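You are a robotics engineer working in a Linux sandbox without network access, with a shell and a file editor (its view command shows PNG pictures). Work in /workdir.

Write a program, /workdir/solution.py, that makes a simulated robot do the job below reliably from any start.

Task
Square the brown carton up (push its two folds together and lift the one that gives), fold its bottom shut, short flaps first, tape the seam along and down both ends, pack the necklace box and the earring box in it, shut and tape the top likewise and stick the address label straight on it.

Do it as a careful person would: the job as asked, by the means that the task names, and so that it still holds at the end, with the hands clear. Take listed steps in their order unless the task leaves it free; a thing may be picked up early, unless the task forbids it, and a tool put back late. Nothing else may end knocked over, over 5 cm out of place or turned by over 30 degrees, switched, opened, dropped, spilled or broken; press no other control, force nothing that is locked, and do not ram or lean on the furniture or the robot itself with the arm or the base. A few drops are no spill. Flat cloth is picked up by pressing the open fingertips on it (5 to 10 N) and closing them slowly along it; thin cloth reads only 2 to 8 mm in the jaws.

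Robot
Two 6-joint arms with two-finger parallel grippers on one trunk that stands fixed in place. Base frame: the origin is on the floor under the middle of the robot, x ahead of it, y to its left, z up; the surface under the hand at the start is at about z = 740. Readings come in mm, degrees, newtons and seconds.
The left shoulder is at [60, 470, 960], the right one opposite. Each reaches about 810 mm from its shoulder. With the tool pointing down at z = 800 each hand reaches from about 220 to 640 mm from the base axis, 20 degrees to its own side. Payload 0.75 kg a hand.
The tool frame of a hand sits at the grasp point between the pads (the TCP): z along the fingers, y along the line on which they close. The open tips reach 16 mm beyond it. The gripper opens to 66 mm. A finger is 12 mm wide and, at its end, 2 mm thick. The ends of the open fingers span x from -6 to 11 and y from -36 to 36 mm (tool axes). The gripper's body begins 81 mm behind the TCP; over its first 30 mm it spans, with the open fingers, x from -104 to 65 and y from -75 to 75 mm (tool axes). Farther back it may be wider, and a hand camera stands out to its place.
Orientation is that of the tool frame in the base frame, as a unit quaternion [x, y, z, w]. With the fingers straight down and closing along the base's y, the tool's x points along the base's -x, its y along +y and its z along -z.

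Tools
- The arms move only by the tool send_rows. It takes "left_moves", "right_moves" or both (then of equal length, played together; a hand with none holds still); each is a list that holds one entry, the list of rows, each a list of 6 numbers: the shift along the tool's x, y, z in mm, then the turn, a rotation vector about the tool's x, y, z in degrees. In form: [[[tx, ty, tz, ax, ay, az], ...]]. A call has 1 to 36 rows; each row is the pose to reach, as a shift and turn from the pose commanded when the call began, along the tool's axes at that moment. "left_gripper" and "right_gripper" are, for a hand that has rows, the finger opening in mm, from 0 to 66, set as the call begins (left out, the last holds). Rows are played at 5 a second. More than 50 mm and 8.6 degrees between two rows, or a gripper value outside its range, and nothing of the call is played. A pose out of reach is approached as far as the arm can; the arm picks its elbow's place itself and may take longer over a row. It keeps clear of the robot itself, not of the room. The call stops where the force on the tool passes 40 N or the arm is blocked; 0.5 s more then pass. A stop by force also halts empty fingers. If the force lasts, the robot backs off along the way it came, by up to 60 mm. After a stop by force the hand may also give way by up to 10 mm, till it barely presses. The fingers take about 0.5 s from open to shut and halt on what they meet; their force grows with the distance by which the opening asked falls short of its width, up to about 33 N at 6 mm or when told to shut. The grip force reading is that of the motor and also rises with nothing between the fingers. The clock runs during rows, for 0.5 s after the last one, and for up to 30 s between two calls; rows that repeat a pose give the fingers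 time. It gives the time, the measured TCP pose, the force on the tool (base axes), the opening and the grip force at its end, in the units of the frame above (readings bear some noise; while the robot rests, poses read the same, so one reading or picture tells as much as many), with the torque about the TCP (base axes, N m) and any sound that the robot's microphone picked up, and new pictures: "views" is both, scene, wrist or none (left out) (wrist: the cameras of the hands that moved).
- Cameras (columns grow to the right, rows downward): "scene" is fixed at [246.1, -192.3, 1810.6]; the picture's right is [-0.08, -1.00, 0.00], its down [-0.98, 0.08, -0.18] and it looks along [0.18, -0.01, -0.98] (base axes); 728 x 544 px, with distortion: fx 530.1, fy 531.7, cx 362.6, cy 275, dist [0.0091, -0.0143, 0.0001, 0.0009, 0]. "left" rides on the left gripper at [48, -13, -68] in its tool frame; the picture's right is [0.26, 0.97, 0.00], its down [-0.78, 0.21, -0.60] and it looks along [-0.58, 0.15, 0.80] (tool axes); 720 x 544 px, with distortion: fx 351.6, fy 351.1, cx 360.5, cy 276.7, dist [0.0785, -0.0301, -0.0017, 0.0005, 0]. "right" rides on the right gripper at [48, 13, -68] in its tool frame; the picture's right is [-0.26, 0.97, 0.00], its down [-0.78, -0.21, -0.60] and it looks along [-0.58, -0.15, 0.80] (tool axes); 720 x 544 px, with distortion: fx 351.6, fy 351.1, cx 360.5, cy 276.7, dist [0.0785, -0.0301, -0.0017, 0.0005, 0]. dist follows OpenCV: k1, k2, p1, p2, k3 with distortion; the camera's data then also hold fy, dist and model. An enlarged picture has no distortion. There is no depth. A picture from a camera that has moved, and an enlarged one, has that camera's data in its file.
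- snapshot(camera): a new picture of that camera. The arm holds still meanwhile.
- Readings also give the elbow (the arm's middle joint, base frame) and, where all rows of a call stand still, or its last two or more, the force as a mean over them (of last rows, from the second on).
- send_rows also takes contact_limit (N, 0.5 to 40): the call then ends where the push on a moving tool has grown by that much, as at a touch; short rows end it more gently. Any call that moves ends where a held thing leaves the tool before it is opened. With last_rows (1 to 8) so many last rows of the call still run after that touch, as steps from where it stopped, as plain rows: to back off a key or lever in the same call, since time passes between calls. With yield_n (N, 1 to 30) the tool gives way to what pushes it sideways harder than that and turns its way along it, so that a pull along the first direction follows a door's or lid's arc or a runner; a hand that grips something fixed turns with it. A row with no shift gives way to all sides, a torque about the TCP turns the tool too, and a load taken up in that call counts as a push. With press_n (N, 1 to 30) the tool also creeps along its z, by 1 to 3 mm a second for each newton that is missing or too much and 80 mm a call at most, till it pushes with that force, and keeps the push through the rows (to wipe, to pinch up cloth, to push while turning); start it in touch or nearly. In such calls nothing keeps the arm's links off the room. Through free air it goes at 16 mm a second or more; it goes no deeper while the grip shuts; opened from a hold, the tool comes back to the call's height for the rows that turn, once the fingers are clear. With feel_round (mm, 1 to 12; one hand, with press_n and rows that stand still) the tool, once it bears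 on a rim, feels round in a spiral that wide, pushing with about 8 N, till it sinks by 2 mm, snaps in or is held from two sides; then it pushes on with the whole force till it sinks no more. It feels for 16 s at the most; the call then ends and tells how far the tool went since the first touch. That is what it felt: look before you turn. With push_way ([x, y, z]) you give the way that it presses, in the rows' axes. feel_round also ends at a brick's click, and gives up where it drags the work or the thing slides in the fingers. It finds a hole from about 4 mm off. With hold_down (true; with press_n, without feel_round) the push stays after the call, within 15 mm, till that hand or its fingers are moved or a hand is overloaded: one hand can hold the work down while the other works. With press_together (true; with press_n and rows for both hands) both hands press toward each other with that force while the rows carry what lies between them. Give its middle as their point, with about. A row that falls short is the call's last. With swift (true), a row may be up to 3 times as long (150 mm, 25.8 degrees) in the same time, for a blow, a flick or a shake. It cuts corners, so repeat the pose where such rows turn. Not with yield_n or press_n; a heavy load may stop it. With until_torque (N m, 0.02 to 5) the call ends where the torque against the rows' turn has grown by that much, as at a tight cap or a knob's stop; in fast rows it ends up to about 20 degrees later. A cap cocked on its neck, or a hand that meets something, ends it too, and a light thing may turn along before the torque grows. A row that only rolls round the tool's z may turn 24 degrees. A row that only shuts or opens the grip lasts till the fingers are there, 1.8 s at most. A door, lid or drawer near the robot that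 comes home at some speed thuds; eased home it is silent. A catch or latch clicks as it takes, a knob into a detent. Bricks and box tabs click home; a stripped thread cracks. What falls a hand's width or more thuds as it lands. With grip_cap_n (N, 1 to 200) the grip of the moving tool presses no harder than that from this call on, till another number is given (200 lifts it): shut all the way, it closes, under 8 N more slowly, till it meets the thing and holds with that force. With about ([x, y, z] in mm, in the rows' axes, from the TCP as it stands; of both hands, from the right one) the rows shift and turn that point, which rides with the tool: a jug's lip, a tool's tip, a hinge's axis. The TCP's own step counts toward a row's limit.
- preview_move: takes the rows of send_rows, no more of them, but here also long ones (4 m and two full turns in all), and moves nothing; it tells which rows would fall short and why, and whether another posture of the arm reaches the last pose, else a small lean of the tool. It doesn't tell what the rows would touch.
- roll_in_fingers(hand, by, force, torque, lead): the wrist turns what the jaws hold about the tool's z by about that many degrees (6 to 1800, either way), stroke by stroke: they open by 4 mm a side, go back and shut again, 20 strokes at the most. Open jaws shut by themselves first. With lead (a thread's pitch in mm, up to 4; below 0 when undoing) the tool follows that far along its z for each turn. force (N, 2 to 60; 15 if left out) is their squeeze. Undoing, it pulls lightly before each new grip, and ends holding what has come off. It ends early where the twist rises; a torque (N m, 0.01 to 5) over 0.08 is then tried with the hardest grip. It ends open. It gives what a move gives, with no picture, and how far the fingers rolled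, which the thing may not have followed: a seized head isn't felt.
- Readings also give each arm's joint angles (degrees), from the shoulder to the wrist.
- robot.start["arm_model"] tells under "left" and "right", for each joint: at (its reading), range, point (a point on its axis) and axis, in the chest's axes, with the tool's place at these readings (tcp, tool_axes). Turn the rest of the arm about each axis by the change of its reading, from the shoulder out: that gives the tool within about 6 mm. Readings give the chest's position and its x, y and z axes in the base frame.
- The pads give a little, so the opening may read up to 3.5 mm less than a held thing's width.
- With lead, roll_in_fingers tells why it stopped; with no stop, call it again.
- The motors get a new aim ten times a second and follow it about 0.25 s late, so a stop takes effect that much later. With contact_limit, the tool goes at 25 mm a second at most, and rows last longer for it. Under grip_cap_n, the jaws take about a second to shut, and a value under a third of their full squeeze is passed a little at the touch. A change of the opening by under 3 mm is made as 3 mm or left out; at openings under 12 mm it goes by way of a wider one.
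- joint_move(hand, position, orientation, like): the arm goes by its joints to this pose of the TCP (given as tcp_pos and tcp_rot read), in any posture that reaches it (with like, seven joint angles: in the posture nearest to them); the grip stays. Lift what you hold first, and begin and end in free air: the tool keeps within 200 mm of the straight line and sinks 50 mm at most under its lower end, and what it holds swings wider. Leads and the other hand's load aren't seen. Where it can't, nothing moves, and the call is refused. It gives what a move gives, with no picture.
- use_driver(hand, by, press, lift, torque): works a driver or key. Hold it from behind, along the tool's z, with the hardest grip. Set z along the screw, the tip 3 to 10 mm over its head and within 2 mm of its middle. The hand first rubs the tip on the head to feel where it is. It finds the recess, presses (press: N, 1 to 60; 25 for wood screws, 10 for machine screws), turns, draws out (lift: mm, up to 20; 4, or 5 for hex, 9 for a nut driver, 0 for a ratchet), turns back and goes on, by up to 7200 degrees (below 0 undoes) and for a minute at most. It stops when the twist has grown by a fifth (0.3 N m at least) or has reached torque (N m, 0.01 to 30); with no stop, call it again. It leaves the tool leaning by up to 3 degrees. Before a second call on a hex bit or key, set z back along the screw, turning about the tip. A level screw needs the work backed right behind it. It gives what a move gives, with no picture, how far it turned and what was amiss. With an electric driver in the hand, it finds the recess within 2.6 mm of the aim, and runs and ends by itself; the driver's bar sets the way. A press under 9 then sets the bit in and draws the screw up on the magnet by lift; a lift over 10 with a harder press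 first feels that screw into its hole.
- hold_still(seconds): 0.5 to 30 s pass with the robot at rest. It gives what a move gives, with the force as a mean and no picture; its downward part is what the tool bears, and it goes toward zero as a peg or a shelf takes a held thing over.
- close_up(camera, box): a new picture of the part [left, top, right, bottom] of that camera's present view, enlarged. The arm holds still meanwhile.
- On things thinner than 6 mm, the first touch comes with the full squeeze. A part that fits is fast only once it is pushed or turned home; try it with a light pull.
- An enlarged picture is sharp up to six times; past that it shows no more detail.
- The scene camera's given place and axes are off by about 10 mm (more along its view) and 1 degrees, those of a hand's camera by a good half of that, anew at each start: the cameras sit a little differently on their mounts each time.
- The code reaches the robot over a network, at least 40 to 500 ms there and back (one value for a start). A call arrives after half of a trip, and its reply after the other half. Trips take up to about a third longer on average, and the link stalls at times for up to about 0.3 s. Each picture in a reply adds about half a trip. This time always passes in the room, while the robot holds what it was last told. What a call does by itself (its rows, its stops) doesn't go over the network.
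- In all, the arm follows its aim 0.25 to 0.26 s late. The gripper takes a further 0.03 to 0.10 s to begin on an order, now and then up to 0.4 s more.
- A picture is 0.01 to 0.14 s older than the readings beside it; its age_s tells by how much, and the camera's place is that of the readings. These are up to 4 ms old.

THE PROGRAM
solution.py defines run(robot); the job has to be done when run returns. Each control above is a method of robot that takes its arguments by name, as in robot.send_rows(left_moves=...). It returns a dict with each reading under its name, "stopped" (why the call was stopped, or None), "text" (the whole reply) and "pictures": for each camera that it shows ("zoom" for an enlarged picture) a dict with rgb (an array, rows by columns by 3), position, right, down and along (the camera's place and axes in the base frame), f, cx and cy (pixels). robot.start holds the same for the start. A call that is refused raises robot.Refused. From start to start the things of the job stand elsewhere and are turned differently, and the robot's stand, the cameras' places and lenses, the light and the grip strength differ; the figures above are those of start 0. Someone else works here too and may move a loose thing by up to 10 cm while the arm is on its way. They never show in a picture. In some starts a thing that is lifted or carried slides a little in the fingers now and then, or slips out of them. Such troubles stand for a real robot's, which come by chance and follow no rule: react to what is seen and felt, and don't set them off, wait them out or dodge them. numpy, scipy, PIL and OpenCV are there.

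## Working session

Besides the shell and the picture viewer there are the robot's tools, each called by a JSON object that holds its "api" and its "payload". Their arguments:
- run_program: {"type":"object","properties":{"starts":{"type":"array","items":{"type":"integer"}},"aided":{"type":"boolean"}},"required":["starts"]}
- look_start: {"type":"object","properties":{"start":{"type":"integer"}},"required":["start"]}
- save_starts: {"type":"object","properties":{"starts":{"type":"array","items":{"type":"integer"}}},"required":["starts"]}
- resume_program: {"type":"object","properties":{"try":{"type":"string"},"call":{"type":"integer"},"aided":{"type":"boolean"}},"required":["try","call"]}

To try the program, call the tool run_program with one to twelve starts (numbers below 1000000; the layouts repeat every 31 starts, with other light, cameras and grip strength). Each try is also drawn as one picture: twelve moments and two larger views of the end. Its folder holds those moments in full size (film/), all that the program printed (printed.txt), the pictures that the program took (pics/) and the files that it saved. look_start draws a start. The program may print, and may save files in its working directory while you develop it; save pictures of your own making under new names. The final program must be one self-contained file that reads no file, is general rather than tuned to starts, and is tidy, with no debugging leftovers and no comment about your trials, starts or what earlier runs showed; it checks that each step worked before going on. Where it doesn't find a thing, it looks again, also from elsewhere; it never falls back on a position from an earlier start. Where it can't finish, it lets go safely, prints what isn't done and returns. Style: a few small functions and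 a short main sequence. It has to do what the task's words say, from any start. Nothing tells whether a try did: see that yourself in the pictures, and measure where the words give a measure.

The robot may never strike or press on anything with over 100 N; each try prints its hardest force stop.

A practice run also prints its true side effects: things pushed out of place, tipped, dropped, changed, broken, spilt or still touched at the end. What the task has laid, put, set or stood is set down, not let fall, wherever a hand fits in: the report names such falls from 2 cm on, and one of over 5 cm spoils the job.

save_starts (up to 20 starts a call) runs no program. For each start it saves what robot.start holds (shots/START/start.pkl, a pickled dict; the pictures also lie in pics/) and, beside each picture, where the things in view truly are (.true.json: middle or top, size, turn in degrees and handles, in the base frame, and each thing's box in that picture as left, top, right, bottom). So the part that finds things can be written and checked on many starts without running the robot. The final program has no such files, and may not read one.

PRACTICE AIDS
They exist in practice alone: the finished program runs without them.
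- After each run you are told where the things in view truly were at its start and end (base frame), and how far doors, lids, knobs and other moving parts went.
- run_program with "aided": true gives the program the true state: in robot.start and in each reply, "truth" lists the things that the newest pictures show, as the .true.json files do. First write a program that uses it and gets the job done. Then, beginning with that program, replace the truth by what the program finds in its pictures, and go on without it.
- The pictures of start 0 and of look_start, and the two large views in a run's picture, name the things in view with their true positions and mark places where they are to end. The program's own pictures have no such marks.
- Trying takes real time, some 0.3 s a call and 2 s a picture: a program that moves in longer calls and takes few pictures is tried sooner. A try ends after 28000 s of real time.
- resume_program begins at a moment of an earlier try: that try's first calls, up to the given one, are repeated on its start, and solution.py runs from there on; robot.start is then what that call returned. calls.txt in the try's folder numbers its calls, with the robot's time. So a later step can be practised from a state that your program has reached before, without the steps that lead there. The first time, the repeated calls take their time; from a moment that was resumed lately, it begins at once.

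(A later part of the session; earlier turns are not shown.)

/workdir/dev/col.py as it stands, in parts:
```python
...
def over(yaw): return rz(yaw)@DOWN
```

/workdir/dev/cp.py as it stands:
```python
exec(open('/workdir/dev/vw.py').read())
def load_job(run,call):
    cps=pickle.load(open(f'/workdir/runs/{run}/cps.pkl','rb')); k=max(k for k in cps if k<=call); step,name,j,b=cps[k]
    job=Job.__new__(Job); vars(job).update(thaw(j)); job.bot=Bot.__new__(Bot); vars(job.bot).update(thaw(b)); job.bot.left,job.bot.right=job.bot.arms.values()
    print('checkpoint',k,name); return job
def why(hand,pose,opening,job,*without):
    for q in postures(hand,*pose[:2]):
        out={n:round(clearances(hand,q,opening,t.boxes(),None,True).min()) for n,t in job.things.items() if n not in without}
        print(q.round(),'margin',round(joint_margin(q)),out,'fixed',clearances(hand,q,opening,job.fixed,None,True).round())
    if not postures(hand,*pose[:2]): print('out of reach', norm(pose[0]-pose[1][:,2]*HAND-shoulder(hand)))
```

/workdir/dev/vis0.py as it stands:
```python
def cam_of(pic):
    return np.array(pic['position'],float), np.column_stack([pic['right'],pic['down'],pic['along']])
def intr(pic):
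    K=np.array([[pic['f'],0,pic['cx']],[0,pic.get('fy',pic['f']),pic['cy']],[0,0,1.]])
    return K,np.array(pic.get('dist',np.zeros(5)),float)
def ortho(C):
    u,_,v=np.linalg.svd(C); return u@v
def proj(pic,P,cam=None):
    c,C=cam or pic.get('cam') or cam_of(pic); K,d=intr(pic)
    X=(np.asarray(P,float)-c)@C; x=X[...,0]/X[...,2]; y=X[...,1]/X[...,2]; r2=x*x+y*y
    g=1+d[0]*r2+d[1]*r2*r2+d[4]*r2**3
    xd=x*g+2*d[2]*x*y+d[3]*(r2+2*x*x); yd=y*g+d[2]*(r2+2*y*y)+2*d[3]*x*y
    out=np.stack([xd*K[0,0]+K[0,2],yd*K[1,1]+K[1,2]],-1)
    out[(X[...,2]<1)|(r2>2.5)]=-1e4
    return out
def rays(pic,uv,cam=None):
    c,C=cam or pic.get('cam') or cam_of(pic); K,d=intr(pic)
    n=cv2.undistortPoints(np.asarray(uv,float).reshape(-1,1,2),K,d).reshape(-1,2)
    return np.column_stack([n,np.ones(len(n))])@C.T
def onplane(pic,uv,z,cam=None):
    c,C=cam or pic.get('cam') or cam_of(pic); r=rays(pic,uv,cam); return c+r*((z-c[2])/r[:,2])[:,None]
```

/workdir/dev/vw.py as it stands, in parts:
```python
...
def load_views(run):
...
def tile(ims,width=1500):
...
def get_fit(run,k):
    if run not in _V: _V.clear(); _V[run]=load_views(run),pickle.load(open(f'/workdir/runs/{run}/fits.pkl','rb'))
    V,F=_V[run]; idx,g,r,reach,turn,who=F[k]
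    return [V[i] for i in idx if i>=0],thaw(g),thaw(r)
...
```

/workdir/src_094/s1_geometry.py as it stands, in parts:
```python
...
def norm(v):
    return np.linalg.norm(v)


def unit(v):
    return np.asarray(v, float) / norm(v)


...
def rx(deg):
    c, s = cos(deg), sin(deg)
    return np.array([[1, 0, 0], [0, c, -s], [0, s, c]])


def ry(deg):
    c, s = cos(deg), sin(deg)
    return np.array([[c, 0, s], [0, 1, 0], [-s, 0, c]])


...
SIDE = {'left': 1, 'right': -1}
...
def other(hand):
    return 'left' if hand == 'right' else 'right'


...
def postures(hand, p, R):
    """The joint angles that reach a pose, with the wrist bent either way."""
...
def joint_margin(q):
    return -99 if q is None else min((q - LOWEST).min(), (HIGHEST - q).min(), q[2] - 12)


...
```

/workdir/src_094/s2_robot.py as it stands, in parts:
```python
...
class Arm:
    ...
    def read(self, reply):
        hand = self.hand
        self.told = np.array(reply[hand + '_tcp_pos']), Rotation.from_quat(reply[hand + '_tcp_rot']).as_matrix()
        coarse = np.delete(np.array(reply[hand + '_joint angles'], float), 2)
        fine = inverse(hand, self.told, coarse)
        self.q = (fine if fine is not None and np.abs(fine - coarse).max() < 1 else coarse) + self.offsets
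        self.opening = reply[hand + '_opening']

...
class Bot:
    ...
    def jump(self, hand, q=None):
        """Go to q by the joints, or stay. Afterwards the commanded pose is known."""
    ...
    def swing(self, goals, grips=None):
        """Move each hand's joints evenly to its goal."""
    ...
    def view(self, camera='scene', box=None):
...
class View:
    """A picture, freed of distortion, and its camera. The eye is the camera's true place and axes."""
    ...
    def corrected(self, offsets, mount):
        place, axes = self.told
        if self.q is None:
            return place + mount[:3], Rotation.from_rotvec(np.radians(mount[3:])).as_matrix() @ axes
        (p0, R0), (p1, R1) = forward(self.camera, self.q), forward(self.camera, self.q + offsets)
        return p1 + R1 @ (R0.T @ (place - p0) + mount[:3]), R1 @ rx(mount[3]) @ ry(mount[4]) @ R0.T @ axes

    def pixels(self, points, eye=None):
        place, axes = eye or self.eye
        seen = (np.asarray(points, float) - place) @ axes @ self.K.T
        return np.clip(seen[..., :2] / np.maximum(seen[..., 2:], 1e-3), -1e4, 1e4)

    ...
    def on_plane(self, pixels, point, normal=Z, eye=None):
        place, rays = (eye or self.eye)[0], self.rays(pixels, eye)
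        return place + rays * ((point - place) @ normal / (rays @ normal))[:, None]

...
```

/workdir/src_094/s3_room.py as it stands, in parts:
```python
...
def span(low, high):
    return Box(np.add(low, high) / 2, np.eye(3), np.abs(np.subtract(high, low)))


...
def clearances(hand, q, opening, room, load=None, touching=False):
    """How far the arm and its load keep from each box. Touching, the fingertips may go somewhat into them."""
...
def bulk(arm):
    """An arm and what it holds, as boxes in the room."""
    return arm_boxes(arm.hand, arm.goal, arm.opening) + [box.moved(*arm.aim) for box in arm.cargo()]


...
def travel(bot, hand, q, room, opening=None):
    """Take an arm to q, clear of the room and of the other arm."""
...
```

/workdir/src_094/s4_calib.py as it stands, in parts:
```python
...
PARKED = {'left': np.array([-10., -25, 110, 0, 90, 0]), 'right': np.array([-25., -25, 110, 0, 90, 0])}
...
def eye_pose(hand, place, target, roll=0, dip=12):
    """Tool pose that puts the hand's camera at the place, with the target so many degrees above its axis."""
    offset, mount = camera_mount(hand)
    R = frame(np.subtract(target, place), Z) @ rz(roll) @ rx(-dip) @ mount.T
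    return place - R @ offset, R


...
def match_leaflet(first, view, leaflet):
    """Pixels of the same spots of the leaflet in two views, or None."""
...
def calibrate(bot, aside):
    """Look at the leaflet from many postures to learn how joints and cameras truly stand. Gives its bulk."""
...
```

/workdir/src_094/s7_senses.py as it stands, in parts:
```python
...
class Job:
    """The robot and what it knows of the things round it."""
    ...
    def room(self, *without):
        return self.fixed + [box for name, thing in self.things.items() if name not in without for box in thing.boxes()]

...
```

```bash
cd /workdir; W=200 ./lg 094_start19 60 400 | grep -v "packed" | head -110
```

```text
64 F9 search<survey [432 -166 -82] q0.38 s2.5 rls err [0.3 10 -0.2] yaw 1.6 tilt 0 flaps [0,0,0,0]/[-,-,-,-]
64 edges 298 313
64 == 1 make room
64 DRAG_GUN
68 F10 e<drag_gun tape g [492 -409 4] q0.45 s2.6 rls err [7.7 12.4 5 ]
72 F11 e<drag_gun tape g [489 -407 -2] q0.52 s2.7 rls err [4.9 14.3 -0.8]
76 F12 e<drag_gun tape g [489 -410 2] q0.48 s2.6 rls err [5.1 11.4 2.7]
88 F13 find<release_gun tape g [548 -610 1] q0.49 s2.8 rls err [11.2 12.8 2.1]
89 PICK_ITEM earring box
93 F14 e<pick_item earrin [481 112 74] q0.61 s1.7 rls err [-5.7 9.3 1.6]
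100 F15 pick_item<clear_the_way earrin [493 116 74] q0.48 s1.3 rls err [5.9 12.9 2.5]
100 TROUBLE Lost('the earring box has moved') ['make_room:2292','clear_the_way:1513','pick_item:1464']
103 views 62 {'brown carton': ([422,-102,742],-84,0),'necklace box': ([368,105,755],-17,0),'earring box': ([487,103,757],-18,0)}
103 RECOVER
111 F16 find<recover [432 -166 -82] q0.37 s2.5 rls err [0.3 10 -0.2] yaw 1.6 tilt 0 flaps [0,0,0,0]/[-,-,-,-]
113 F17 find<recover tape g [548 -586 1] q0.41 s2 ls no truth
115 F18 find<find_item neckla [364 115 74] q0.87 s2 rs err [-3.9 9.5 1.5]
118 F19 find<find_item earrin [483 116 74] q0.82 s2.6 rls err [-4.1 12.9 1.6]
118 PICK_ITEM earring box
122 F20 e<pick_item earrin [493 113 75] q0.52 s1.7 rls err [6.3 10.1 3.2]
123 force left 31 J3 39 ['pick_item','clear_the_way']
124 force left 31 J3 38 ['settle','settle']
127 F21 pick_item<clear_the_way earrin [486 113 72] q0.54 s1.5 rls err [-0.7 9.7 -0.1]
130 SET_ITEM_DOWN
143 F22 l<set_item_down earrin [407 259 -46] q0.83 s2 rs err [-7.6 10.6 2.1]
143 PICK_ITEM necklace box
147 F23 e<pick_item neckla [364 114 74] q0.63 s1.4 rls err [-4.1 8.9 1 ]
151 F24 pick_item<clear_the_way neckla [377 124 75] q0.59 s1.1 rls err [8.5 19 2.3]
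151 TROUBLE Lost('the necklace box has moved') ['make_room:2292','clear_the_way:1513','pick_item:1464']
154 views 89 {'brown carton': ([422,-102,742],-84,0),'necklace box': ([368,105,755],-17,0),'earring box': ([415,248,757],-138,0)}
154 RECOVER
162 F25 find<recover [432 -166 -82] q0.38 s2.5 rls err [0.3 10 -0.2] yaw 1.6 tilt 0 flaps [0,0,0,0]/[-,-,-,-]
162 MOVED necklace box [376.5 124 75.3] [368,105,755] -17 0
164 F26 find<recover tape g [549 -587 3] q0.43 s2 ls no truth
166 F27 find<find_item neckla [364 114 74] q0.88 s2 rs err [-3.9 9 1.5]
168 F28 find<find_item earrin [408 259 -47] q0.81 s2 rs err [-7.2 10.6 1.3]
168 PICK_ITEM necklace box
172 F29 e<pick_item neckla [364 114 75] q0.63 s1.4 rls err [-4 8.7 1.6]
178 F30 pick_item<clear_the_way neckla [376 122 75] q0.61 s1.1 rls err [7.8 16.9 2.1]
178 TROUBLE Lost('the necklace box has moved') ['make_room:2292','clear_the_way:1513','pick_item:1464']
181 views 107 {'brown carton': ([422,-102,742],-84,0),'necklace box': ([368,105,755],-17,0),'earring box': ([415,248,757],-138,0)}
181 RECOVER
189 F31 find<recover [432 -166 -82] q0.38 s2.6 rls err [0.3 10 -0.2] yaw 1.6 tilt 0 flaps [0,0,0,0]/[-,-,-,-]
191 F32 find<recover tape g [549 -587 3] q0.43 s2 ls no truth
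193 F33 find<find_item neckla [364 114 75] q0.88 s2 rs err [-4 9.1 1.6]
195 F34 find<find_item earrin [407 259 -46] q0.82 s2 rs err [-7.6 10.6 2.1]
195 PICK_ITEM necklace box
199 F35 e<pick_item neckla [364 114 75] q0.62 s1.4 rls err [-3.7 9.2 1.6]
204 F36 pick_item<clear_the_way neckla [368 111 74] q0.59 s1.1 rls err [0.2 6.4 1.3]
207 SET_ITEM_DOWN
221 F38 l<set_item_down neckla [362 114 -105] q0.88 s2 rsrs err [-4.6 9.3 1.5]
221 == 2 square the up
221 DRAG_FLAT
226 F39 e<drag_flat [432 -166 -82] q0.43 s1.3 rls err [2.1 10.2 -0.1] yaw 1.6 tilt 0 shear 2/2 flaps [0,0,0,0]/[0,0,0,0]
226 MOVED tape gun [549 -586.9 2.9] [537,-623,769] -1 0
229 force left 30 J3 47 ['drag_flat','square_carton']
236 F40 l<drag_flat [460 -186 -90] q0.41 s2.5 rls err [1.1 10.8 -0.2] yaw 1.8 tilt 0 flaps [0,0,0,0]/[-,-,-,-]
236 SQUARE_UP
242 F41 e<square_up [460 -186 -90] q0.47 s1.9 rls err [2.5 11.2 -0.1] yaw 1.8 tilt 0 shear 2/2 flaps [0,0,0,0]/[0,0,0,0]
261 sq 15 (4,16) 13.8 [463,-122,744] give -1.6 felt -4.6 0.6 le[1.1 -1.5 2.4] re[2.9 0.4 3.5]
263 sq 31 (8,16) 32.7 [463,-123,743] give -2.8 felt -4.6 0.6 le[1.1 -1.9 2.8] re[1.7 1 2.5]
277 F42 l<square_up [465 -111 -90] q0.52 s2.7 rls err [1.8 18.4 -0.2] yaw 1.8 tilt 0 flaps [0,0,0,0]/[0,0,-,-]
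277 == 3 fold and tape the bottom
277 STAND_UP
282 F43 e<move_by_flap [465 -106 -90] q0.52 s2.1 rls err [2 19.6 -0.7] yaw 2.1 tilt 0 shear 84/90.5 flaps [0,0,0,0]/[0,0,0,0]
295 F44 l<move_by_flap [388 -285 -88] q0.72 s1.8 rls err [6.2 9.8 -0.5] yaw 2 shear 88.5/88.7 flaps [0,0,0,0]/[0,0,0,0]
295 CARRY
299 F45 e<move_by_flap [388 -285 -88] q0.65 s1.3 rls err [5.8 9.7 -0.5] yaw 1.5 shear 88.5/88.7 flaps [0,0,0,0]/[0,0,0,0]
313 F46 l<move_by_flap [395 -85 -51] q0.67 s2.4 rls err [2.9 10.1 -0.5] yaw 1.2 shear 88.5/None flaps [0,0,0,0]/[0,-,0,0]
313 FOLD_SHORT_FLAPS
318 F47 e<fold_short_flaps [395 -84 -51] q0.69 s1.9 rls err [1.7 10.2 -0.5] yaw 1.4 shear 88.5/88.6 flaps [0,0,0,0]/[0,0,0,0]
325 F48 l<fold_short_flaps [370 -80 -89] q0.28 s2.3 rls err [20.9 50 -0.5] yaw -88.8 flaps [62,-3,74,3]/[-,2,-,2]
325 TROUBLE Lost('the is not seen') ['shut_and_tape:2310','fold_short_flaps:1821','leave:1351','_logged_measure:2518','measure:1276']
328 views 161 {'brown carton': ([426,-128,866],0,90),'necklace box': ([367,105,755],-17,0),'earring box': ([415,248,757],-138,0)}
328 RECOVER
336 F50 find<recover [344 -79 -88] q0.20 s2.6 rlsrls err [-82.1 55 28.8] yaw -88.5 shear 94.5/None flaps [62,0,62,0]/[-,-,-,-]
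342 F52 search<find [400 -42 -178] q0.39 s2.4 rls err [-21.8 9.2 -0.5] yaw 1.7 shear 91.5/None flaps [62,2,47,11]/[2,2,-,-]
344 F53 find<recover tape g [549 -608 0] q0.70 s1 ls no truth
346 F54 find<find_item earrin [407 258 -46] q0.88 s1 rs err [-7.6 10.5 2.1]
348 F55 find<find_item neckla [363 117 -105] q0.82 s1 rs err [-3.9 11.7 1.5]
348 CARRY
352 F56 e<move_by_flap [416 -40 -178] q0.39 s1.3 rls err [-43.3 19.5 -0.5] yaw 1.8 shear 87/63.1 flaps [59,2,50,11]/[2,2,1,-]
352 TROUBLE NoWay('the right hand has no room to work') ['shut_and_tape:2308','bring_carton:2298','carry:1727','move_by_flap:1702','engage:1327','planner:1700','_logged_plan:2530','__init__:526']
355 views 185 {'brown carton': ([426,-128,866],0,90),'necklace box': ([367,105,755],-17,0),'earring box': ([415,248,757],-138,0)}
355 RECOVER
364 F57 find<recover [434 -41 -178] q0.41 s2.6 rls err [2.5 10 -0.5] yaw 1.8 flaps [101,2,47,11]/[2,2,-,-]
366 F58 find<recover tape g [549 -608 -0] q0.70 s1 ls no truth
368 F59 find<find_item earrin [407 258 -46] q0.85 s1.3 rs err [-7.6 10.5 2.1]
370 F60 find<find_item neckla [362 113 -105] q0.85 s1.3 rs err [-4.7 8.5 1.5]
370 CARRY
370 TROUBLE NoWay('the right hand has no room to work') ['shut_and_tape:2308','bring_carton:2298','carry:1727','move_by_flap:1702','engage:1327','planner:1700','_logged_plan:2530','__init__:526']
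373 views 197 {'brown carton': ([426,-128,866],0,90),'necklace box': ([367,105,755],-17,0),'earring box': ([415,248,757],-138,0)}
373 RECOVER
378 F61 find<recover [438 -42 -178] q0.43 s2.7 rls err [2.5 10.1 -0.5] yaw 1.5 flaps [98,2,-1,8]/[2,2,-,-]
380 F62 find<recover tape g [550 -607 -0] q0.69 s1 ls no truth
382 F63 find<find_item earrin [408 258 -47] q0.84 s1.4 rs err [-7.2 10.5 1.3]
384 F64 find<find_item neckla [362 114 -105] q0.86 s1.4 rs err [-4.7 8.9 1.5]
384 CARRY
384 TROUBLE NoWay('the right hand has no room to work') ['shut_and_tape:2308','bring_carton:2298','carry:1727','move_by_flap:1702','engage:1327','planner:1700','_logged_plan:2530','__init__:526']
387 views 209 {'brown carton': ([426,-128,866],0,90),'necklace box': ([367,105,755],-17,0),'earring box': ([415,248,757],-138,0)}
387 RECOVER
392 F65 find<recover [436 -42 -178] q0.42 s2.7 rls err [2.2 10.1 -0.5] yaw 1.6 shear 82.5/None flaps [98,2,2,8]/[2,2,-,-]
394 F66 find<recover tape g [549 -608 -0] q0.69 s1 ls no truth
396 F67 find<find_item earrin [408 259 -46] q0.86 s1.4 rs err [-7.2 10.9 2.1]
398 F68 find<find_item neckla [362 114 -105] q0.84 s1.3 rs err [-4.7 8.9 1.5]
398 CARRY
398 TROUBLE NoWay('the right hand has no room to work') ['shut_and_tape:2308','bring_carton:2298','carry:1727','move_by_flap:1702','engage:1327','planner:1700','_logged_plan:2530','__init__:526']
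```

```bash
cd /workdir; grep -h "plan fold_short" runs/094_start*/log.txt | sed 's/.*fold_short_flaps//' | tr '\n' ';'; echo; W=200 ./lg 094_start19 195 221 xxx;  W=200 ./lg 094_start19 313 325 xxx; sed -n '199,222p' runs/094_start19/calls.txt | tr '\n' ';'; sed -n '313,326p' runs/094_start19/calls.txt | tr '\n' ';'; cat > /tmp/a.py <<'E'
exec(open('/workdir/dev/cp.py').read())
ims=[]
for k in (35,36,47):
    vs,g,r=get_fit('094_start19',k); ims+=[over(v,r,.6,gain=1.2,crop=False) for v in vs]
tile(ims,1500)
E
python3 /tmp/a.py
```

```text
 l -1 (0,[55,70],90); r 0 (0,[45,60],90); l 4 (0,[55,70],180); r 9 (0,[55,70],180); l -2 (0,[45,60],0); r 0 (0,[55,70],180); l -1 (0,[55,70],90); r 0 (0,[45,60],90); l 7 (20,[55,70],-90); r 11 (0,[55,70],180); l -1 (0,[55,70],90); r 0 (0,[45,60],90); l 6 (-20,[55,70],90); r 9 (0,[55,70],180); l -1 (0,[55,70],90); r 0 (0,[45,60],90); l -1 (0,[55,70],90); r 0 (0,[45,60],90); l 6 (-20,[55,70],90); r 11 (0,[55,70],180); l -1 (0,[55,70],90); r 0 (0,[45,60],90); l 6 (20,[55,70],-90); r 10 (0,[55,70],180); l -1 (0,[55,70],90); r 0 (0,[45,60],90); l 6 (20,[55,70],-90); r 11 (0,[55,70],180); l -1 (0,[55,70],90); r 0 (0,[45,60],90); l 6 (-20,[55,70],90); r 6 (0,[55,70],180); l -1 (0,[55,70],90); r 0 (0,[45,60],90); l 4 (-20,[55,70],90); r 11 (0,[55,70],180);
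195 F34 find<find_item earrin [407 259 -46] q0.82 s2 rs err [-7.6 10.6 2.1]
195 packed earring box False (array([-413 ,10.9,-37.5]),34,0)
195 PICK_ITEM necklace box
195 plan best l 20 (0,0,16)
199 F35 e<pick_item neckla [364 114 75] q0.62 s1.4 rls err [-3.7 9.2 1.6]
204 F36 pick_item<clear_the_way neckla [368 111 74] q0.59 s1.1 rls err [0.2 6.4 1.3]
207 SET_ITEM_DOWN
207 plan set_item_down l 21 ()
221 F38 l<set_item_down neckla [362 114 -105] q0.88 s2 rsrs err [-4.6 9.3 1.5]
221 == 2 square the up
221 DRAG_FLAT
221 plan drag_flat l 11 (-150,30,75,90)
221 plan drag_flat r 24 (150,-30,90,-90)
313 F46 l<move_by_flap [395 -85 -51] q0.67 s2.4 rls err [2.9 10.1 -0.5] yaw 1.2 shear 88.5/None flaps [0,0,0,0]/[0,-,0,0]
313 FOLD_SHORT_FLAPS
313 plan fold_short_flaps l -1 (0,[55,70],90)
313 plan fold_short_flaps r 0 (0,[45,60],90)
318 F47 e<fold_short_flaps [395 -84 -51] q0.69 s1.9 rls err [1.7 10.2 -0.5] yaw 1.4 shear 88.5/88.6 flaps [0,0,0,0]/[0,0,0,0]
325 F48 l<fold_short_flaps [370 -80 -89] q0.28 s2.3 rls err [20.9 50 -0.5] yaw -88.8 flaps [62,-3,74,3]/[-,2,-,2]
325 TROUBLE Lost('the is not seen') ['shut_and_tape:2310','fold_short_flaps:1821','leave:1351','_logged_measure:2518','measure:1276']
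199 284.7 s close_up;200 286.5 s send_rows;201 287.5 s send_rows;202 287.6 s close_up;203 287.7 s close_up;204 287.8 s close_up;205 289.8 s send_rows;206 295.6 s send_rows;207 297.5 s send_rows;208 299.3 s send_rows;209 305.9 s send_rows;210 307.0 s send_rows;211 308.0 s send_rows;212 309.0 s send_rows;213 310.0 s send_rows;214 311.6 s send_rows;215 312.9 s send_rows;216 314.7 s send_rows;217 317.9 s send_rows;218 317.9 s close_up;219 318.1 s close_up;220 318.6 s close_up;221 318.7 s close_up;222 324.4 s send_rows;313 491.6 s close_up;314 496.9 s send_rows;315 500.6 s send_rows;316 500.7 s close_up;317 500.8 s close_up;318 501.0 s close_up;319 507.9 s send_rows;320 509.9 s send_rows;321 514.2 s send_rows;322 518.0 s send_rows;323 518.1 s close_up;324 518.2 s close_up;325 518.3 s close_up;326 519.9 s snapshot;
```

View /workdir/pics/a.png

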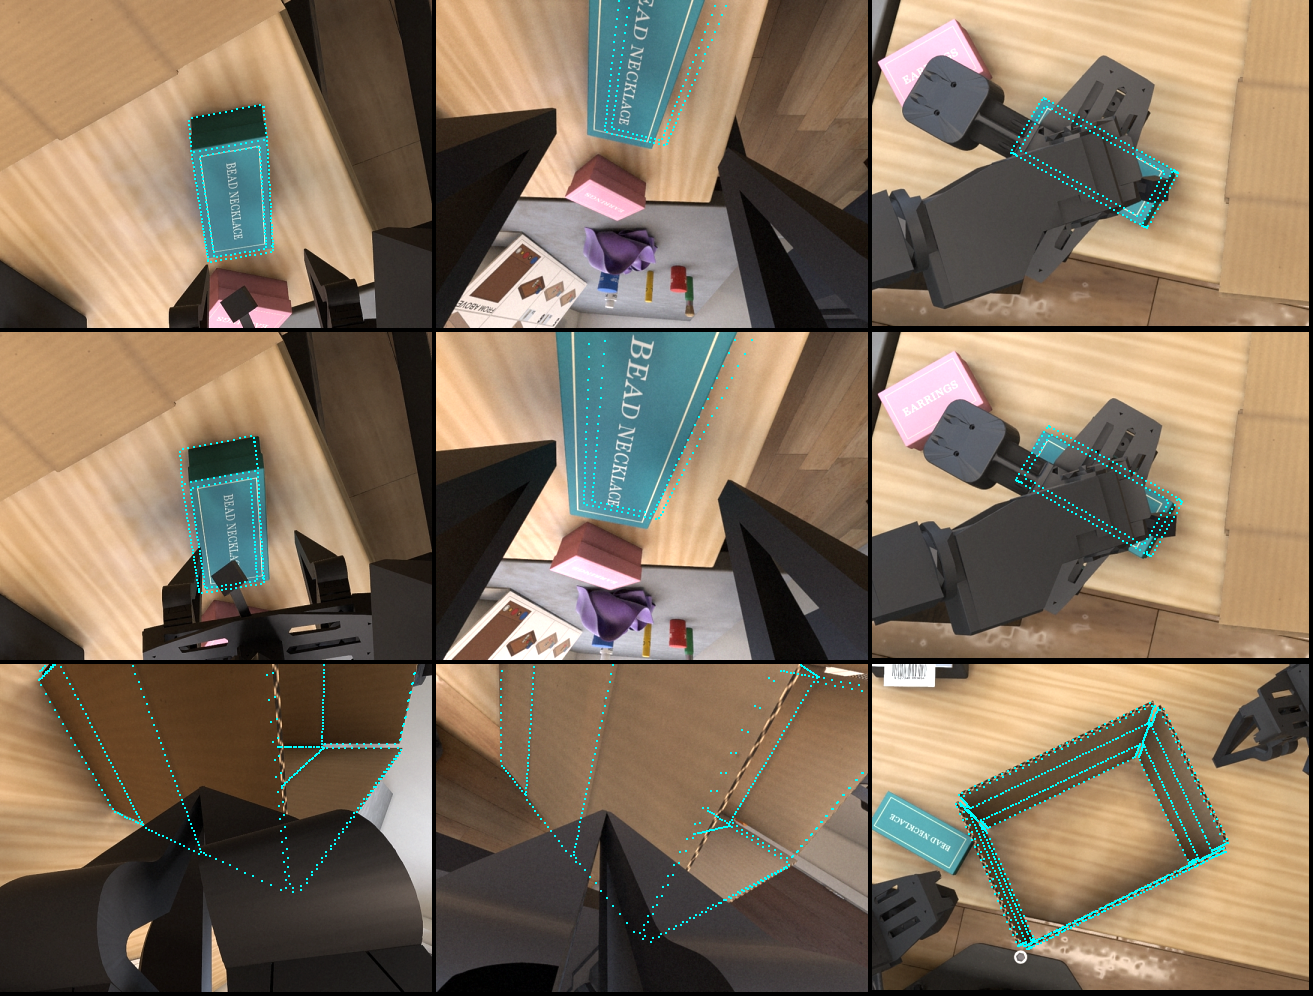

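```bash
cd /workdir; cat dev/cal2.py | head -70; ls dev/*.png dev/*.pkl dev/*.npy 2>/dev/null; python3 - <<'E'
import pickle
V=pickle.load(open('/workdir/runs/094_start19/views.pkl','rb'))
for v in V[:3]: print({k:t for k,t in v['truth'].items() if 'leaf' in k or 'guide' in k or 'card' in k}, list(v['truth']))
E
```

```text
exec(open('dev/lib0.py').read());exec(open('dev/vis0.py').read())
from scipy.optimize import least_squares
T=cv2.imread('dev/leaf.png',0); T=cv2.resize(T,(420,301),interpolation=cv2.INTER_AREA)
sift=cv2.SIFT_create(); kt,dt=sift.detectAndCompute(cv2.resize(T,None,fx=2,fy=2),None)
gx,gy=np.meshgrid(np.arange(420)+.5,np.arange(301)+.5)
feat=cv2.goodFeaturesToTrack(T,250,.02,9).reshape(-1,2).astype(int)
def board(tilt=27.5):
    ex=np.array([np.cos(np.radians(-88)),np.sin(np.radians(-88)),0]); back=np.cross([0,0,1],ex)
    ey=-(back*np.sin(np.radians(tilt))+np.array([0,0,np.cos(np.radians(tilt))]))
    o=np.array([796,-287,740.])-back*96.5-ex*210-ey*301
    return o,np.column_stack([ex,ey,np.cross(ex,ey)])
def solve(pic):
    g=cv2.cvtColor(pic['rgb'],cv2.COLOR_RGB2GRAY); K,D=intr(pic)
    o,B=board(); c,C=cam_of(pic); C=ortho(C)
    cam=((c-o)@B,B.T@C)
    P=np.dstack([gx,gy,0*gx])
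    for it in range(3):
        if it==0:
            X,Y=np.meshgrid(np.arange(-200,1040)/2,np.arange(-200,800)/2); uv=proj(pic,np.dstack([X,Y,0*X]),cam).astype(np.float32)
            W=cv2.remap(g,uv[...,0],uv[...,1],cv2.INTER_LINEAR); k,ds=sift.detectAndCompute(W,None)
            m=[a for a,b in cv2.BFMatcher().knnMatch(dt,ds,2) if a.distance<.8*b.distance]
            a=np.array([kt[x.queryIdx].pt for x in m])/2; b=np.array([k[x.trainIdx].pt for x in m])/2-100
            _,inl=cv2.findHomography(a,b,cv2.RANSAC,2.); a=a[inl.ravel()>0]; b=b[inl.ravel()>0]
        else:
            uv=proj(pic,P,cam).astype(np.float32); W=cv2.remap(g,uv[...,0],uv[...,1],cv2.INTER_LINEAR); a=[];b=[]
            Tb=cv2.GaussianBlur(T,(0,0),.9)
            for x,y in feat:
                if min(x,y,419-x,300-y)<16: continue
                s=cv2.matchTemplate(W[y-15:y+16,x-15:x+16],Tb[y-11:y+12,x-11:x+12],cv2.TM_CCOEFF_NORMED); j,i=np.unravel_index(s.argmax(),s.shape)
                if s[j,i]<.88 or min(i,j)==0 or max(i,j)==8: continue
                sub=lambda l,m,r:.5*(l-r)/(l-2*m+r)
                a.append([x+.5,y+.5]); b.append([x+.5+i-4+sub(*s[j,i-1:i+2]),y+.5+j-4+sub(*s[j-1:j+2,i])])
            a=np.array(a);b=np.array(b)
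        A=np.column_stack([a,0*a[:,0]]); uv=proj(pic,np.column_stack([b,0*b[:,0]]),cam)
        f=lambda x:(proj(pic,A,(cam[0]+x[:3],Rot.from_rotvec(x[3:]/300).as_matrix()@cam[1]))-uv).ravel()
        s=least_squares(f,np.zeros(6),loss='soft_l1',f_scale=.4); x=s.x; cam=(cam[0]+x[:3],Rot.from_rotvec(x[3:]/300).as_matrix()@cam[1])
    return cam,A,uv,np.sqrt(np.median(s.fun**2))
if __name__=='__main__':
  for run in ('007_start0','007_start31'):
    d=pickle.load(open(f'runs/{run}/data.pkl','rb')); out=[]; o,B=board()
    for x in d[4:]:
        try: cam,A,uv,e=solve(x[1])
        except Exception as ex: print('fail',ex); continue
        c,C=cam_of(x[1]); C=ortho(C); p,R=pose(x[2],x[0]); ct=o+B@cam[0]; Ct=B@cam[1]
        pt=ct+Ct@C.T@(p-c)
        if run=='007_start0' and len(out)%2==0: print(x[0],len(A),'%.2f'%e,'cam',ct-c,'tcp',pt-p,'rot(tool)',np.degrees(R.T@Rot.from_matrix(Ct@C.T).as_rotvec()),joints(x[2],x[0]).round())
        pic={k:v for k,v in x[1].items() if k!='rgb'}
        out.append(dict(h=x[0],pic=pic,r=x[2],cmd=x[3:],cam=(ct,Ct),A=A,uv=uv,e=e))
    pickle.dump(out,open(f'runs/{run}/pnp.pkl','wb'))
dev/caldata.pkl
dev/layouts.pkl
dev/leaf.png
{} ['brown carton', 'necklace box', 'inside', 'earring box', 'address label', 'back bottom flap', 'back wall', 'front bottom flap', 'back top flap', 'left bottom flap', 'wax pot', 'left wall', 'red tape gun', 'duster', 'front top flap', 'left top flap']
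{} ['brown carton', 'necklace box', 'inside', 'earring box', 'address label', 'wax pot', 'duster', 'silver dip jar', 'polish bottle', 'red tape gun', 'back bottom flap', 'back wall']
{} ['brown carton', 'necklace box', 'inside', 'earring box', 'address label', 'wax pot', 'red tape gun', 'duster', 'silver dip jar', 'polish bottle', 'right top flap', 'right wall', 'back top flap', 'back wall']
```

```bash
cd /workdir; cat > src/dv_c3.py <<'E'
def survey_arms(job):
    bot = job.bot
    for hand in SIDE: bot.jump(hand)
    leaf = job.leaflet = calibrate(bot, 0); job.fixed += [leaf, span((175, -900, 740), (1100, 1100, 830))]
    rng = np.random.default_rng(1)
    for hand in SIDE:
        n = 0
        while n < 22:
            place = np.array([rng.uniform(230, 520), SIDE[hand]*rng.uniform(-130, 480), rng.uniform(900, 1250)])
            qs = postures(hand, *eye_pose(hand, place, leaf.centre, rng.uniform(-180, 180), rng.uniform(0, 20)))
            qs = [q for q in qs if joint_margin(q) > 8 and abs(q[4]) > 15 and clearances(hand, q, 66, job.room()+bulk(bot.arms[other(hand)])).min() > 30]
            if not qs or norm(place-leaf.centre) > 640 or unit(place-leaf.centre)@leaf.R[:, 2]*np.sign(-leaf.R[0, 2]) < .6: continue
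            q = qs[rng.integers(len(qs))]
            try: travel(bot, hand, q, job.room())
            except Trouble: continue
            bot.view(hand); n += 1
            if n % 7 == 0:
                for s in (1, -1):
                    bot.swing({hand: q+s*3}); bot.swing({hand: q}); bot.view(hand)
        travel(bot, hand, PARKED[hand], job.room())
STEPS = [('x', survey_arms)]
job_front = 0
Job.front = Job.left_edge = 0
E
LAST=1 RECOVER=0 EXTRA=c3 ./mkr
```

```text
(no output)
```

{"api": "run_program", "payload": {"starts": [19,12,14], "aided": true}}

```text
start 19: the program ran to its end; ended at 436 s after 177 calls; force stops 0; side effects: none; picture: runs/099_start19/film.png
truly, at the start (base frame, mm): brown carton middle [422.0, -102.0, 742.0], turned -84.0 degrees; necklace box middle [368.0, 105.0, 755.0], turned -17.0 degrees; brown carton inside top [378.0, -107.0, 818.0], turned -84.0 degrees; earring box middle [487.0, 103.0, 757.0], turned -18.0 degrees; address label middle [574.0, 158.0, 815.0], turned -79.0 degrees; brown carton left bottom flap middle [335.0, -81.0, 748.0], turned to 0.0 degrees (shut 90.0, open 0.0); brown carton front bottom flap middle [334.0, -112.0, 742.0], turned to 0.0 degrees (shut 90.0, open 0.0); brown carton back bottom flap middle [350.0, -261.0, 751.0], turned to 0.0 degrees (shut 90.0, open 0.0); brown carton left wall middle [419.0, -72.0, 748.0], turned to 2.0 degrees (shut 90.0, open 0.0); brown carton back wall middle [438.0, -251.0, 751.0], turned to 178.0 degrees (shut 90.0, open 0.0); brown carton left top flap middle [503.0, -63.0, 748.0], turned to 0.0 degrees (shut 90.0, open 0.0); brown carton front top flap middle [511.0, -93.0, 742.0], turned to 0.0 degrees (shut 90.0, open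 0.0); brown carton back top flap middle [526.0, -242.0, 751.0], turned to 0.0 degrees (shut 90.0, open 0.0); label feeder middle [611.0, 165.0, 777.0], turned -79.0 degrees; red tape gun middle [484.0, -421.0, 769.0], turned -1.0 degrees; duster middle [436.0, 452.0, 760.0], its own corners [[422.0, 471.0, 741.0], [385.0, 380.0, 746.0], [490.0, 390.0, 741.0], [492.0, 562.0, 741.0]], 18% lying open
truly, at the end (base frame, mm): necklace box middle [368.0, 105.0, 755.0], turned -17.0 degrees; brown carton inside top [378.0, -107.0, 818.0], turned -84.0 degrees; earring box middle [487.0, 103.0, 757.0], turned -18.0 degrees; address label middle [574.0, 158.0, 815.0], turned -79.0 degrees; wax pot middle [325.0, 605.0, 765.0], turned -90.0 degrees; duster middle [436.0, 452.0, 760.0], its own corners [[422.0, 471.0, 741.0], [385.0, 380.0, 746.0], [490.0, 390.0, 741.0], [492.0, 562.0, 741.0]], 18% lying open; silver dip jar middle [485.0, 600.0, 770.0], turned -90.0 degrees; polish bottle middle [495.0, 690.0, 781.0], turned -90.0 degrees; red tape gun middle [484.0, -421.0, 769.0], turned -1.0 degrees
truly, parts that move: brown carton left bottom flap turns from 90 (shut) to 0 (open) degrees: 0 at the start, 0 to 0 on the way, 0 at the end; brown carton front bottom flap turns from 90 (shut) to 0 (open) degrees: 0 at the start, 0 to 0 on the way, 0 at the end; brown carton back bottom flap turns from 90 (shut) to 0 (open) degrees: 0 at the start, 0 to 0 on the way, 0 at the end; brown carton left wall turns from 90 (shut) to 0 (open) degrees: 2 at the start, 2 to 2 on the way, 2 at the end; brown carton back wall turns from 90 (shut) to 0 (open) degrees: 178 at the start, 178 to 178 on the way, 178 at the end; brown carton left top flap turns from 90 (shut) to 0 (open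) degrees: 0 at the start, 0 to 0 on the way, 0 at the end; brown carton front top flap turns from 90 (shut) to 0 (open) degrees: 0 at the start, 0 to 0 on the way, 0 at the end; brown carton back top flap turns from 90 (shut) to 0 (open) degrees: 0 at the start, 0 to 0 on the way, 0 at the end
ALL STEPS RAN
calls 177 robot s 436 real s 318 cpu 9 MB 230

start 12: the program ran to its end; ended at 410 s after 169 calls; force stops 0; side effects: none; picture: runs/099_start12/film.png
truly, at the start (base frame, mm): brown carton middle [502.0, -131.0, 742.0], turned -117.0 degrees; necklace box middle [397.0, 148.0, 755.0], turned 124.0 degrees; brown carton inside top [462.0, -111.0, 818.0], turned -117.0 degrees; earring box middle [541.0, 213.0, 757.0], turned -92.0 degrees; address label middle [605.0, 92.0, 815.0], turned -95.0 degrees; brown carton back bottom flap middle [356.0, -225.0, 751.0], turned to 0.0 degrees (shut 90.0, open 0.0); brown carton front bottom flap middle [423.0, -91.0, 742.0], turned to 0.0 degrees (shut 90.0, open 0.0); brown carton left bottom flap middle [440.0, -66.0, 748.0], turned to 0.0 degrees (shut 90.0, open 0.0); brown carton back wall middle [435.0, -265.0, 751.0], turned to 178.0 degrees (shut 90.0, open 0.0); brown carton left wall middle [516.0, -104.0, 748.0], turned to 2.0 degrees (shut 90.0, open 0.0); duster middle [435.0, 452.0, 760.0], its own corners [[422.0, 471.0, 741.0], [384.0, 380.0, 746.0], [490.0, 391.0, 741.0], [491.0, 562.0, 741.0]], 18% lying open; label feeder middle [643.0, 89.0, 777.0], turned -95.0 degrees; brown carton back top flap middle [514.0, -305.0, 751.0], turned to 0.0 degrees (shut 90.0, open 0.0); brown carton left top flap middle [592.0, -142.0, 748.0], turned to 0.0 degrees (shut 90.0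, open 0.0); brown carton front top flap middle [582.0, -171.0, 742.0], turned to 0.0 degrees (shut 90.0, open 0.0)
truly, at the end (base frame, mm): necklace box middle [397.0, 148.0, 755.0], turned 124.0 degrees; brown carton inside top [462.0, -111.0, 818.0], turned -117.0 degrees; earring box middle [541.0, 213.0, 757.0], turned -92.0 degrees; address label middle [605.0, 92.0, 815.0], turned -95.0 degrees; wax pot middle [325.0, 605.0, 765.0], turned -90.0 degrees; duster middle [435.0, 452.0, 760.0], its own corners [[422.0, 471.0, 741.0], [384.0, 380.0, 746.0], [490.0, 391.0, 741.0], [491.0, 562.0, 741.0]], 18% lying open; silver dip jar middle [485.0, 600.0, 770.0], turned -90.0 degrees
truly, parts that move: brown carton back bottom flap turns from 90 (shut) to 0 (open) degrees: 0 at the start, 0 to 0 on the way, 0 at the end; brown carton front bottom flap turns from 90 (shut) to 0 (open) degrees: 0 at the start, 0 to 0 on the way, 0 at the end; brown carton left bottom flap turns from 90 (shut) to 0 (open) degrees: 0 at the start, 0 to 0 on the way, 0 at the end; brown carton back wall turns from 90 (shut) to 0 (open) degrees: 178 at the start, 178 to 178 on the way, 178 at the end; brown carton left wall turns from 90 (shut) to 0 (open) degrees: 2 at the start, 2 to 2 on the way, 2 at the end; brown carton back top flap turns from 90 (shut) to 0 (open) degrees: 0 at the start, 0 to 0 on the way, 0 at the end; brown carton left top flap turns from 90 (shut) to 0 (open) degrees: 0 at the start, 0 to 0 on the way, 0 at the end; brown carton front top flap turns from 90 (shut) to 0 (open) degrees: 0 at the start, 0 to 0 on the way, 0 at the end
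ALL STEPS RAN
calls 169 robot s 410 real s 295 cpu 9 MB 226

start 14: the program ran to its end; ended at 436 s after 173 calls; force stops 0; side effects: none; picture: runs/099_start14/film.png
truly, at the start (base frame, mm): brown carton middle [458.0, -38.0, 742.0], turned -120.0 degrees; necklace box middle [335.0, 193.0, 755.0], turned 54.0 degrees; brown carton inside top [419.0, -16.0, 818.0], turned -120.0 degrees; earring box middle [455.0, 223.0, 757.0], turned -102.0 degrees; address label middle [552.0, 175.0, 815.0], turned -69.0 degrees; brown carton back bottom flap middle [306.0, -124.0, 751.0], turned to 0.0 degrees (shut 90.0, open 0.0); brown carton back wall middle [383.0, -168.0, 751.0], turned to 178.0 degrees (shut 90.0, open 0.0); brown carton front bottom flap middle [380.0, 6.0, 742.0], turned to 0.0 degrees (shut 90.0, open 0.0); brown carton back top flap middle [460.0, -212.0, 751.0], turned to 0.0 degrees (shut 90.0, open 0.0); brown carton left bottom flap middle [399.0, 30.0, 748.0], turned to 0.0 degrees (shut 90.0, open 0.0); brown carton left wall middle [473.0, -12.0, 748.0], turned to 2.0 degrees (shut 90.0, open 0.0); brown carton front top flap middle [535.0, -82.0, 742.0], turned to 0.0 degrees (shut 90.0, open 0.0); brown carton left top flap middle [546.0, -54.0, 748.0], turned to 0.0 degrees (shut 90.0, open 0.0); label feeder middle [588.0, 189.0, 777.0], turned -69.0 degrees; duster middle [386.0, 452.0, 760.0], its own corners [[372.0, 471.0, 741.0], [335.0, 380.0, 746.0], [440.0, 390.0, 741.0], [442.0, 562.0, 741.0]], 18% lying open
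truly, at the end (base frame, mm): necklace box middle [335.0, 193.0, 755.0], turned 54.0 degrees; brown carton inside top [419.0, -16.0, 818.0], turned -120.0 degrees; earring box middle [455.0, 223.0, 757.0], turned -102.0 degrees; address label middle [552.0, 175.0, 815.0], turned -69.0 degrees; wax pot middle [275.0, 605.0, 765.0], turned -90.0 degrees; duster middle [386.0, 452.0, 760.0], its own corners [[372.0, 471.0, 741.0], [335.0, 380.0, 746.0], [440.0, 390.0, 741.0], [442.0, 562.0, 741.0]], 18% lying open; silver dip jar middle [435.0, 600.0, 770.0], turned -90.0 degrees; polish bottle middle [445.0, 690.0, 781.0], turned -90.0 degrees; red tape gun middle [469.0, -484.0, 769.0], turned -4.0 degrees
truly, parts that move: brown carton back bottom flap turns from 90 (shut) to 0 (open) degrees: 0 at the start, 0 to 0 on the way, 0 at the end; brown carton back wall turns from 90 (shut) to 0 (open) degrees: 178 at the start, 178 to 178 on the way, 178 at the end; brown carton front bottom flap turns from 90 (shut) to 0 (open) degrees: 0 at the start, 0 to 0 on the way, 0 at the end; brown carton back top flap turns from 90 (shut) to 0 (open) degrees: 0 at the start, 0 to 0 on the way, 0 at the end; brown carton left bottom flap turns from 90 (shut) to 0 (open) degrees: 0 at the start, 0 to 0 on the way, 0 at the end; brown carton left wall turns from 90 (shut) to 0 (open) degrees: 2 at the start, 2 to 2 on the way, 2 at the end; brown carton front top flap turns from 90 (shut) to 0 (open) degrees: 0 at the start, 0 to 0 on the way, 0 at the end; brown carton left top flap turns from 90 (shut) to 0 (open) degrees: 0 at the start, 0 to 0 on the way, 0 at the end
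ALL STEPS RAN
calls 173 robot s 436 real s 318 cpu 9 MB 225
```

```bash
cd /workdir; cat > dev/rc3.py <<'E'
exec(open('/workdir/dev/cp.py').read())
from multiprocessing import Pool
def one(run):
    V=load_views(run); cps=pickle.load(open(f'runs/{run}/cps.pkl','rb')); job=load_job(run,max(cps)); bot=job.bot
    for v in V:
        a=bot.arms.get(v.camera); v.eye=v.corrected(*((a.offsets,a.mount) if a else (None,bot.scene_error)))
    first=V[0]; leaflet=(job.leaflet.centre,job.leaflet.R); M=[]
    for i,v in enumerate(V[1:],1):
        if v.camera=='scene' and not v.zoom: continue
        mt=match_leaflet(first,v,leaflet)
        if mt: M.append((i,*mt))
    for v in V: v.rgb=None
    pickle.dump(([vars(v) for v in V],leaflet,M),open(f'/tmp/m_{run}.pkl','wb'))
    return run,len(V),len(M),[len(m[1]) for m in M]
if __name__=='__main__':
    with Pool(2) as p:
        for o in p.imap(one,['099_start%d'%k for k in (19,12,14)]): print(o,flush=True)
E
OMP_NUM_THREADS=1 python3 dev/rc3.py | grep -v checkpoint
cat > dev/rc4.py <<'E'
exec(open('/workdir/dev/cp.py').read())
def loadm(run):
    D,leaflet,M=pickle.load(open(f'/tmp/m_{run}.pkl','rb')); V=[]
    for d in D: v=View.__new__(View); vars(v).update(d); V.append(v)
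    return V,leaflet,M
def free_poses(V,leaflet,M):
    """bundle with free poses; first view fixed, plane normal free"""
    first=V[0]; M=[m for m in M if len(m[1])>35]
    def eye(v,x): return v.eye[0]+x[:3], Rotation.from_rotvec(np.radians(x[3:]/8)).as_matrix()@v.eye[1]
    def solve(n):
        nrm=leaflet[1]@rx(n[0])@ry(n[1])@Z; out=[]; res=[]
        for i,a,b in M:
            P=first.on_plane(a,leaflet[0],nrm); r=least_squares(lambda x:(V[i].pixels(P,eye(V[i],x))-b).ravel(),np.zeros(6),method='lm')
            out.append((i,eye(V[i],r.x),np.std(r.fun))); res.append(r.fun)
        return out,np.concatenate(res)
    n=least_squares(lambda n:solve(n)[1],np.zeros(2),diff_step=None,x_scale=1,method='lm',max_nfev=12).x
    out=solve(n)[0]; print('normal',n,'px',np.median([o[2] for o in out]).round(2))
    return [(0,first.eye,0)]+out
if __name__=='__main__':
  for k in (19,12,14):
    V,leaflet,M=loadm(f'099_start{k}'); out=free_poses(V,leaflet,M)
    pickle.dump([dict(i=i,h=V[i].camera,q=V[i].q,told=V[i].told,eye=e,px=s,old=V[i].eye) for i,e,s in out],open(f'/tmp/p_{k}.pkl','wb'))
E
time python3 dev/rc4.py
```

```text
('099_start19', 69, 67, [174, 167, 178, 174, 177, 175, 173, 181, 156, 170, 135, 173, 172, 181, 169, 175, 172, 175, 173, 174, 176, 181, 171, 173, 168, 178, 173, 177, 175, 169, 168, 170, 175, 169, 175, 172, 177, 177, 176, 177, 154, 179, 174, 159, 173, 170, 174, 168, 176, 168, 161, 175, 175, 167, 177, 174, 174, 168, 177, 159, 174, 166, 173, 174, 172, 175, 170])
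('099_start12', 69, 66, [147, 152, 154, 149, 152, 128, 127, 126, 131, 129, 144, 117, 90, 137, 136, 128, 106, 109, 122, 119, 121, 142, 116, 103, 94, 80, 115, 106, 110, 130, 113, 107, 134, 129, 128, 87, 76, 127, 155, 152, 150, 150, 152, 146, 149, 150, 151, 150, 153, 155, 153, 154, 151, 147, 150, 151, 152, 154, 148, 151, 142, 155, 122, 125, 124, 153])
('099_start14', 69, 67, [156, 140, 154, 160, 144, 144, 151, 160, 116, 156, 158, 147, 153, 143, 160, 154, 150, 158, 156, 156, 147, 153, 141, 150, 148, 143, 150, 153, 150, 155, 131, 153, 153, 158, 146, 155, 155, 153, 150, 153, 153, 154, 145, 147, 108, 157, 159, 159, 147, 158, 158, 153, 157, 134, 157, 157, 159, 136, 136, 155, 159, 154, 156, 154, 158, 155, 153])
normal [0. 0.] px 0.11
normal [0. 0.] px 0.13
normal [-0.  0.] px 0.08
real	0m8.318s
user	0m9.059s
sys	0m0.040s
```

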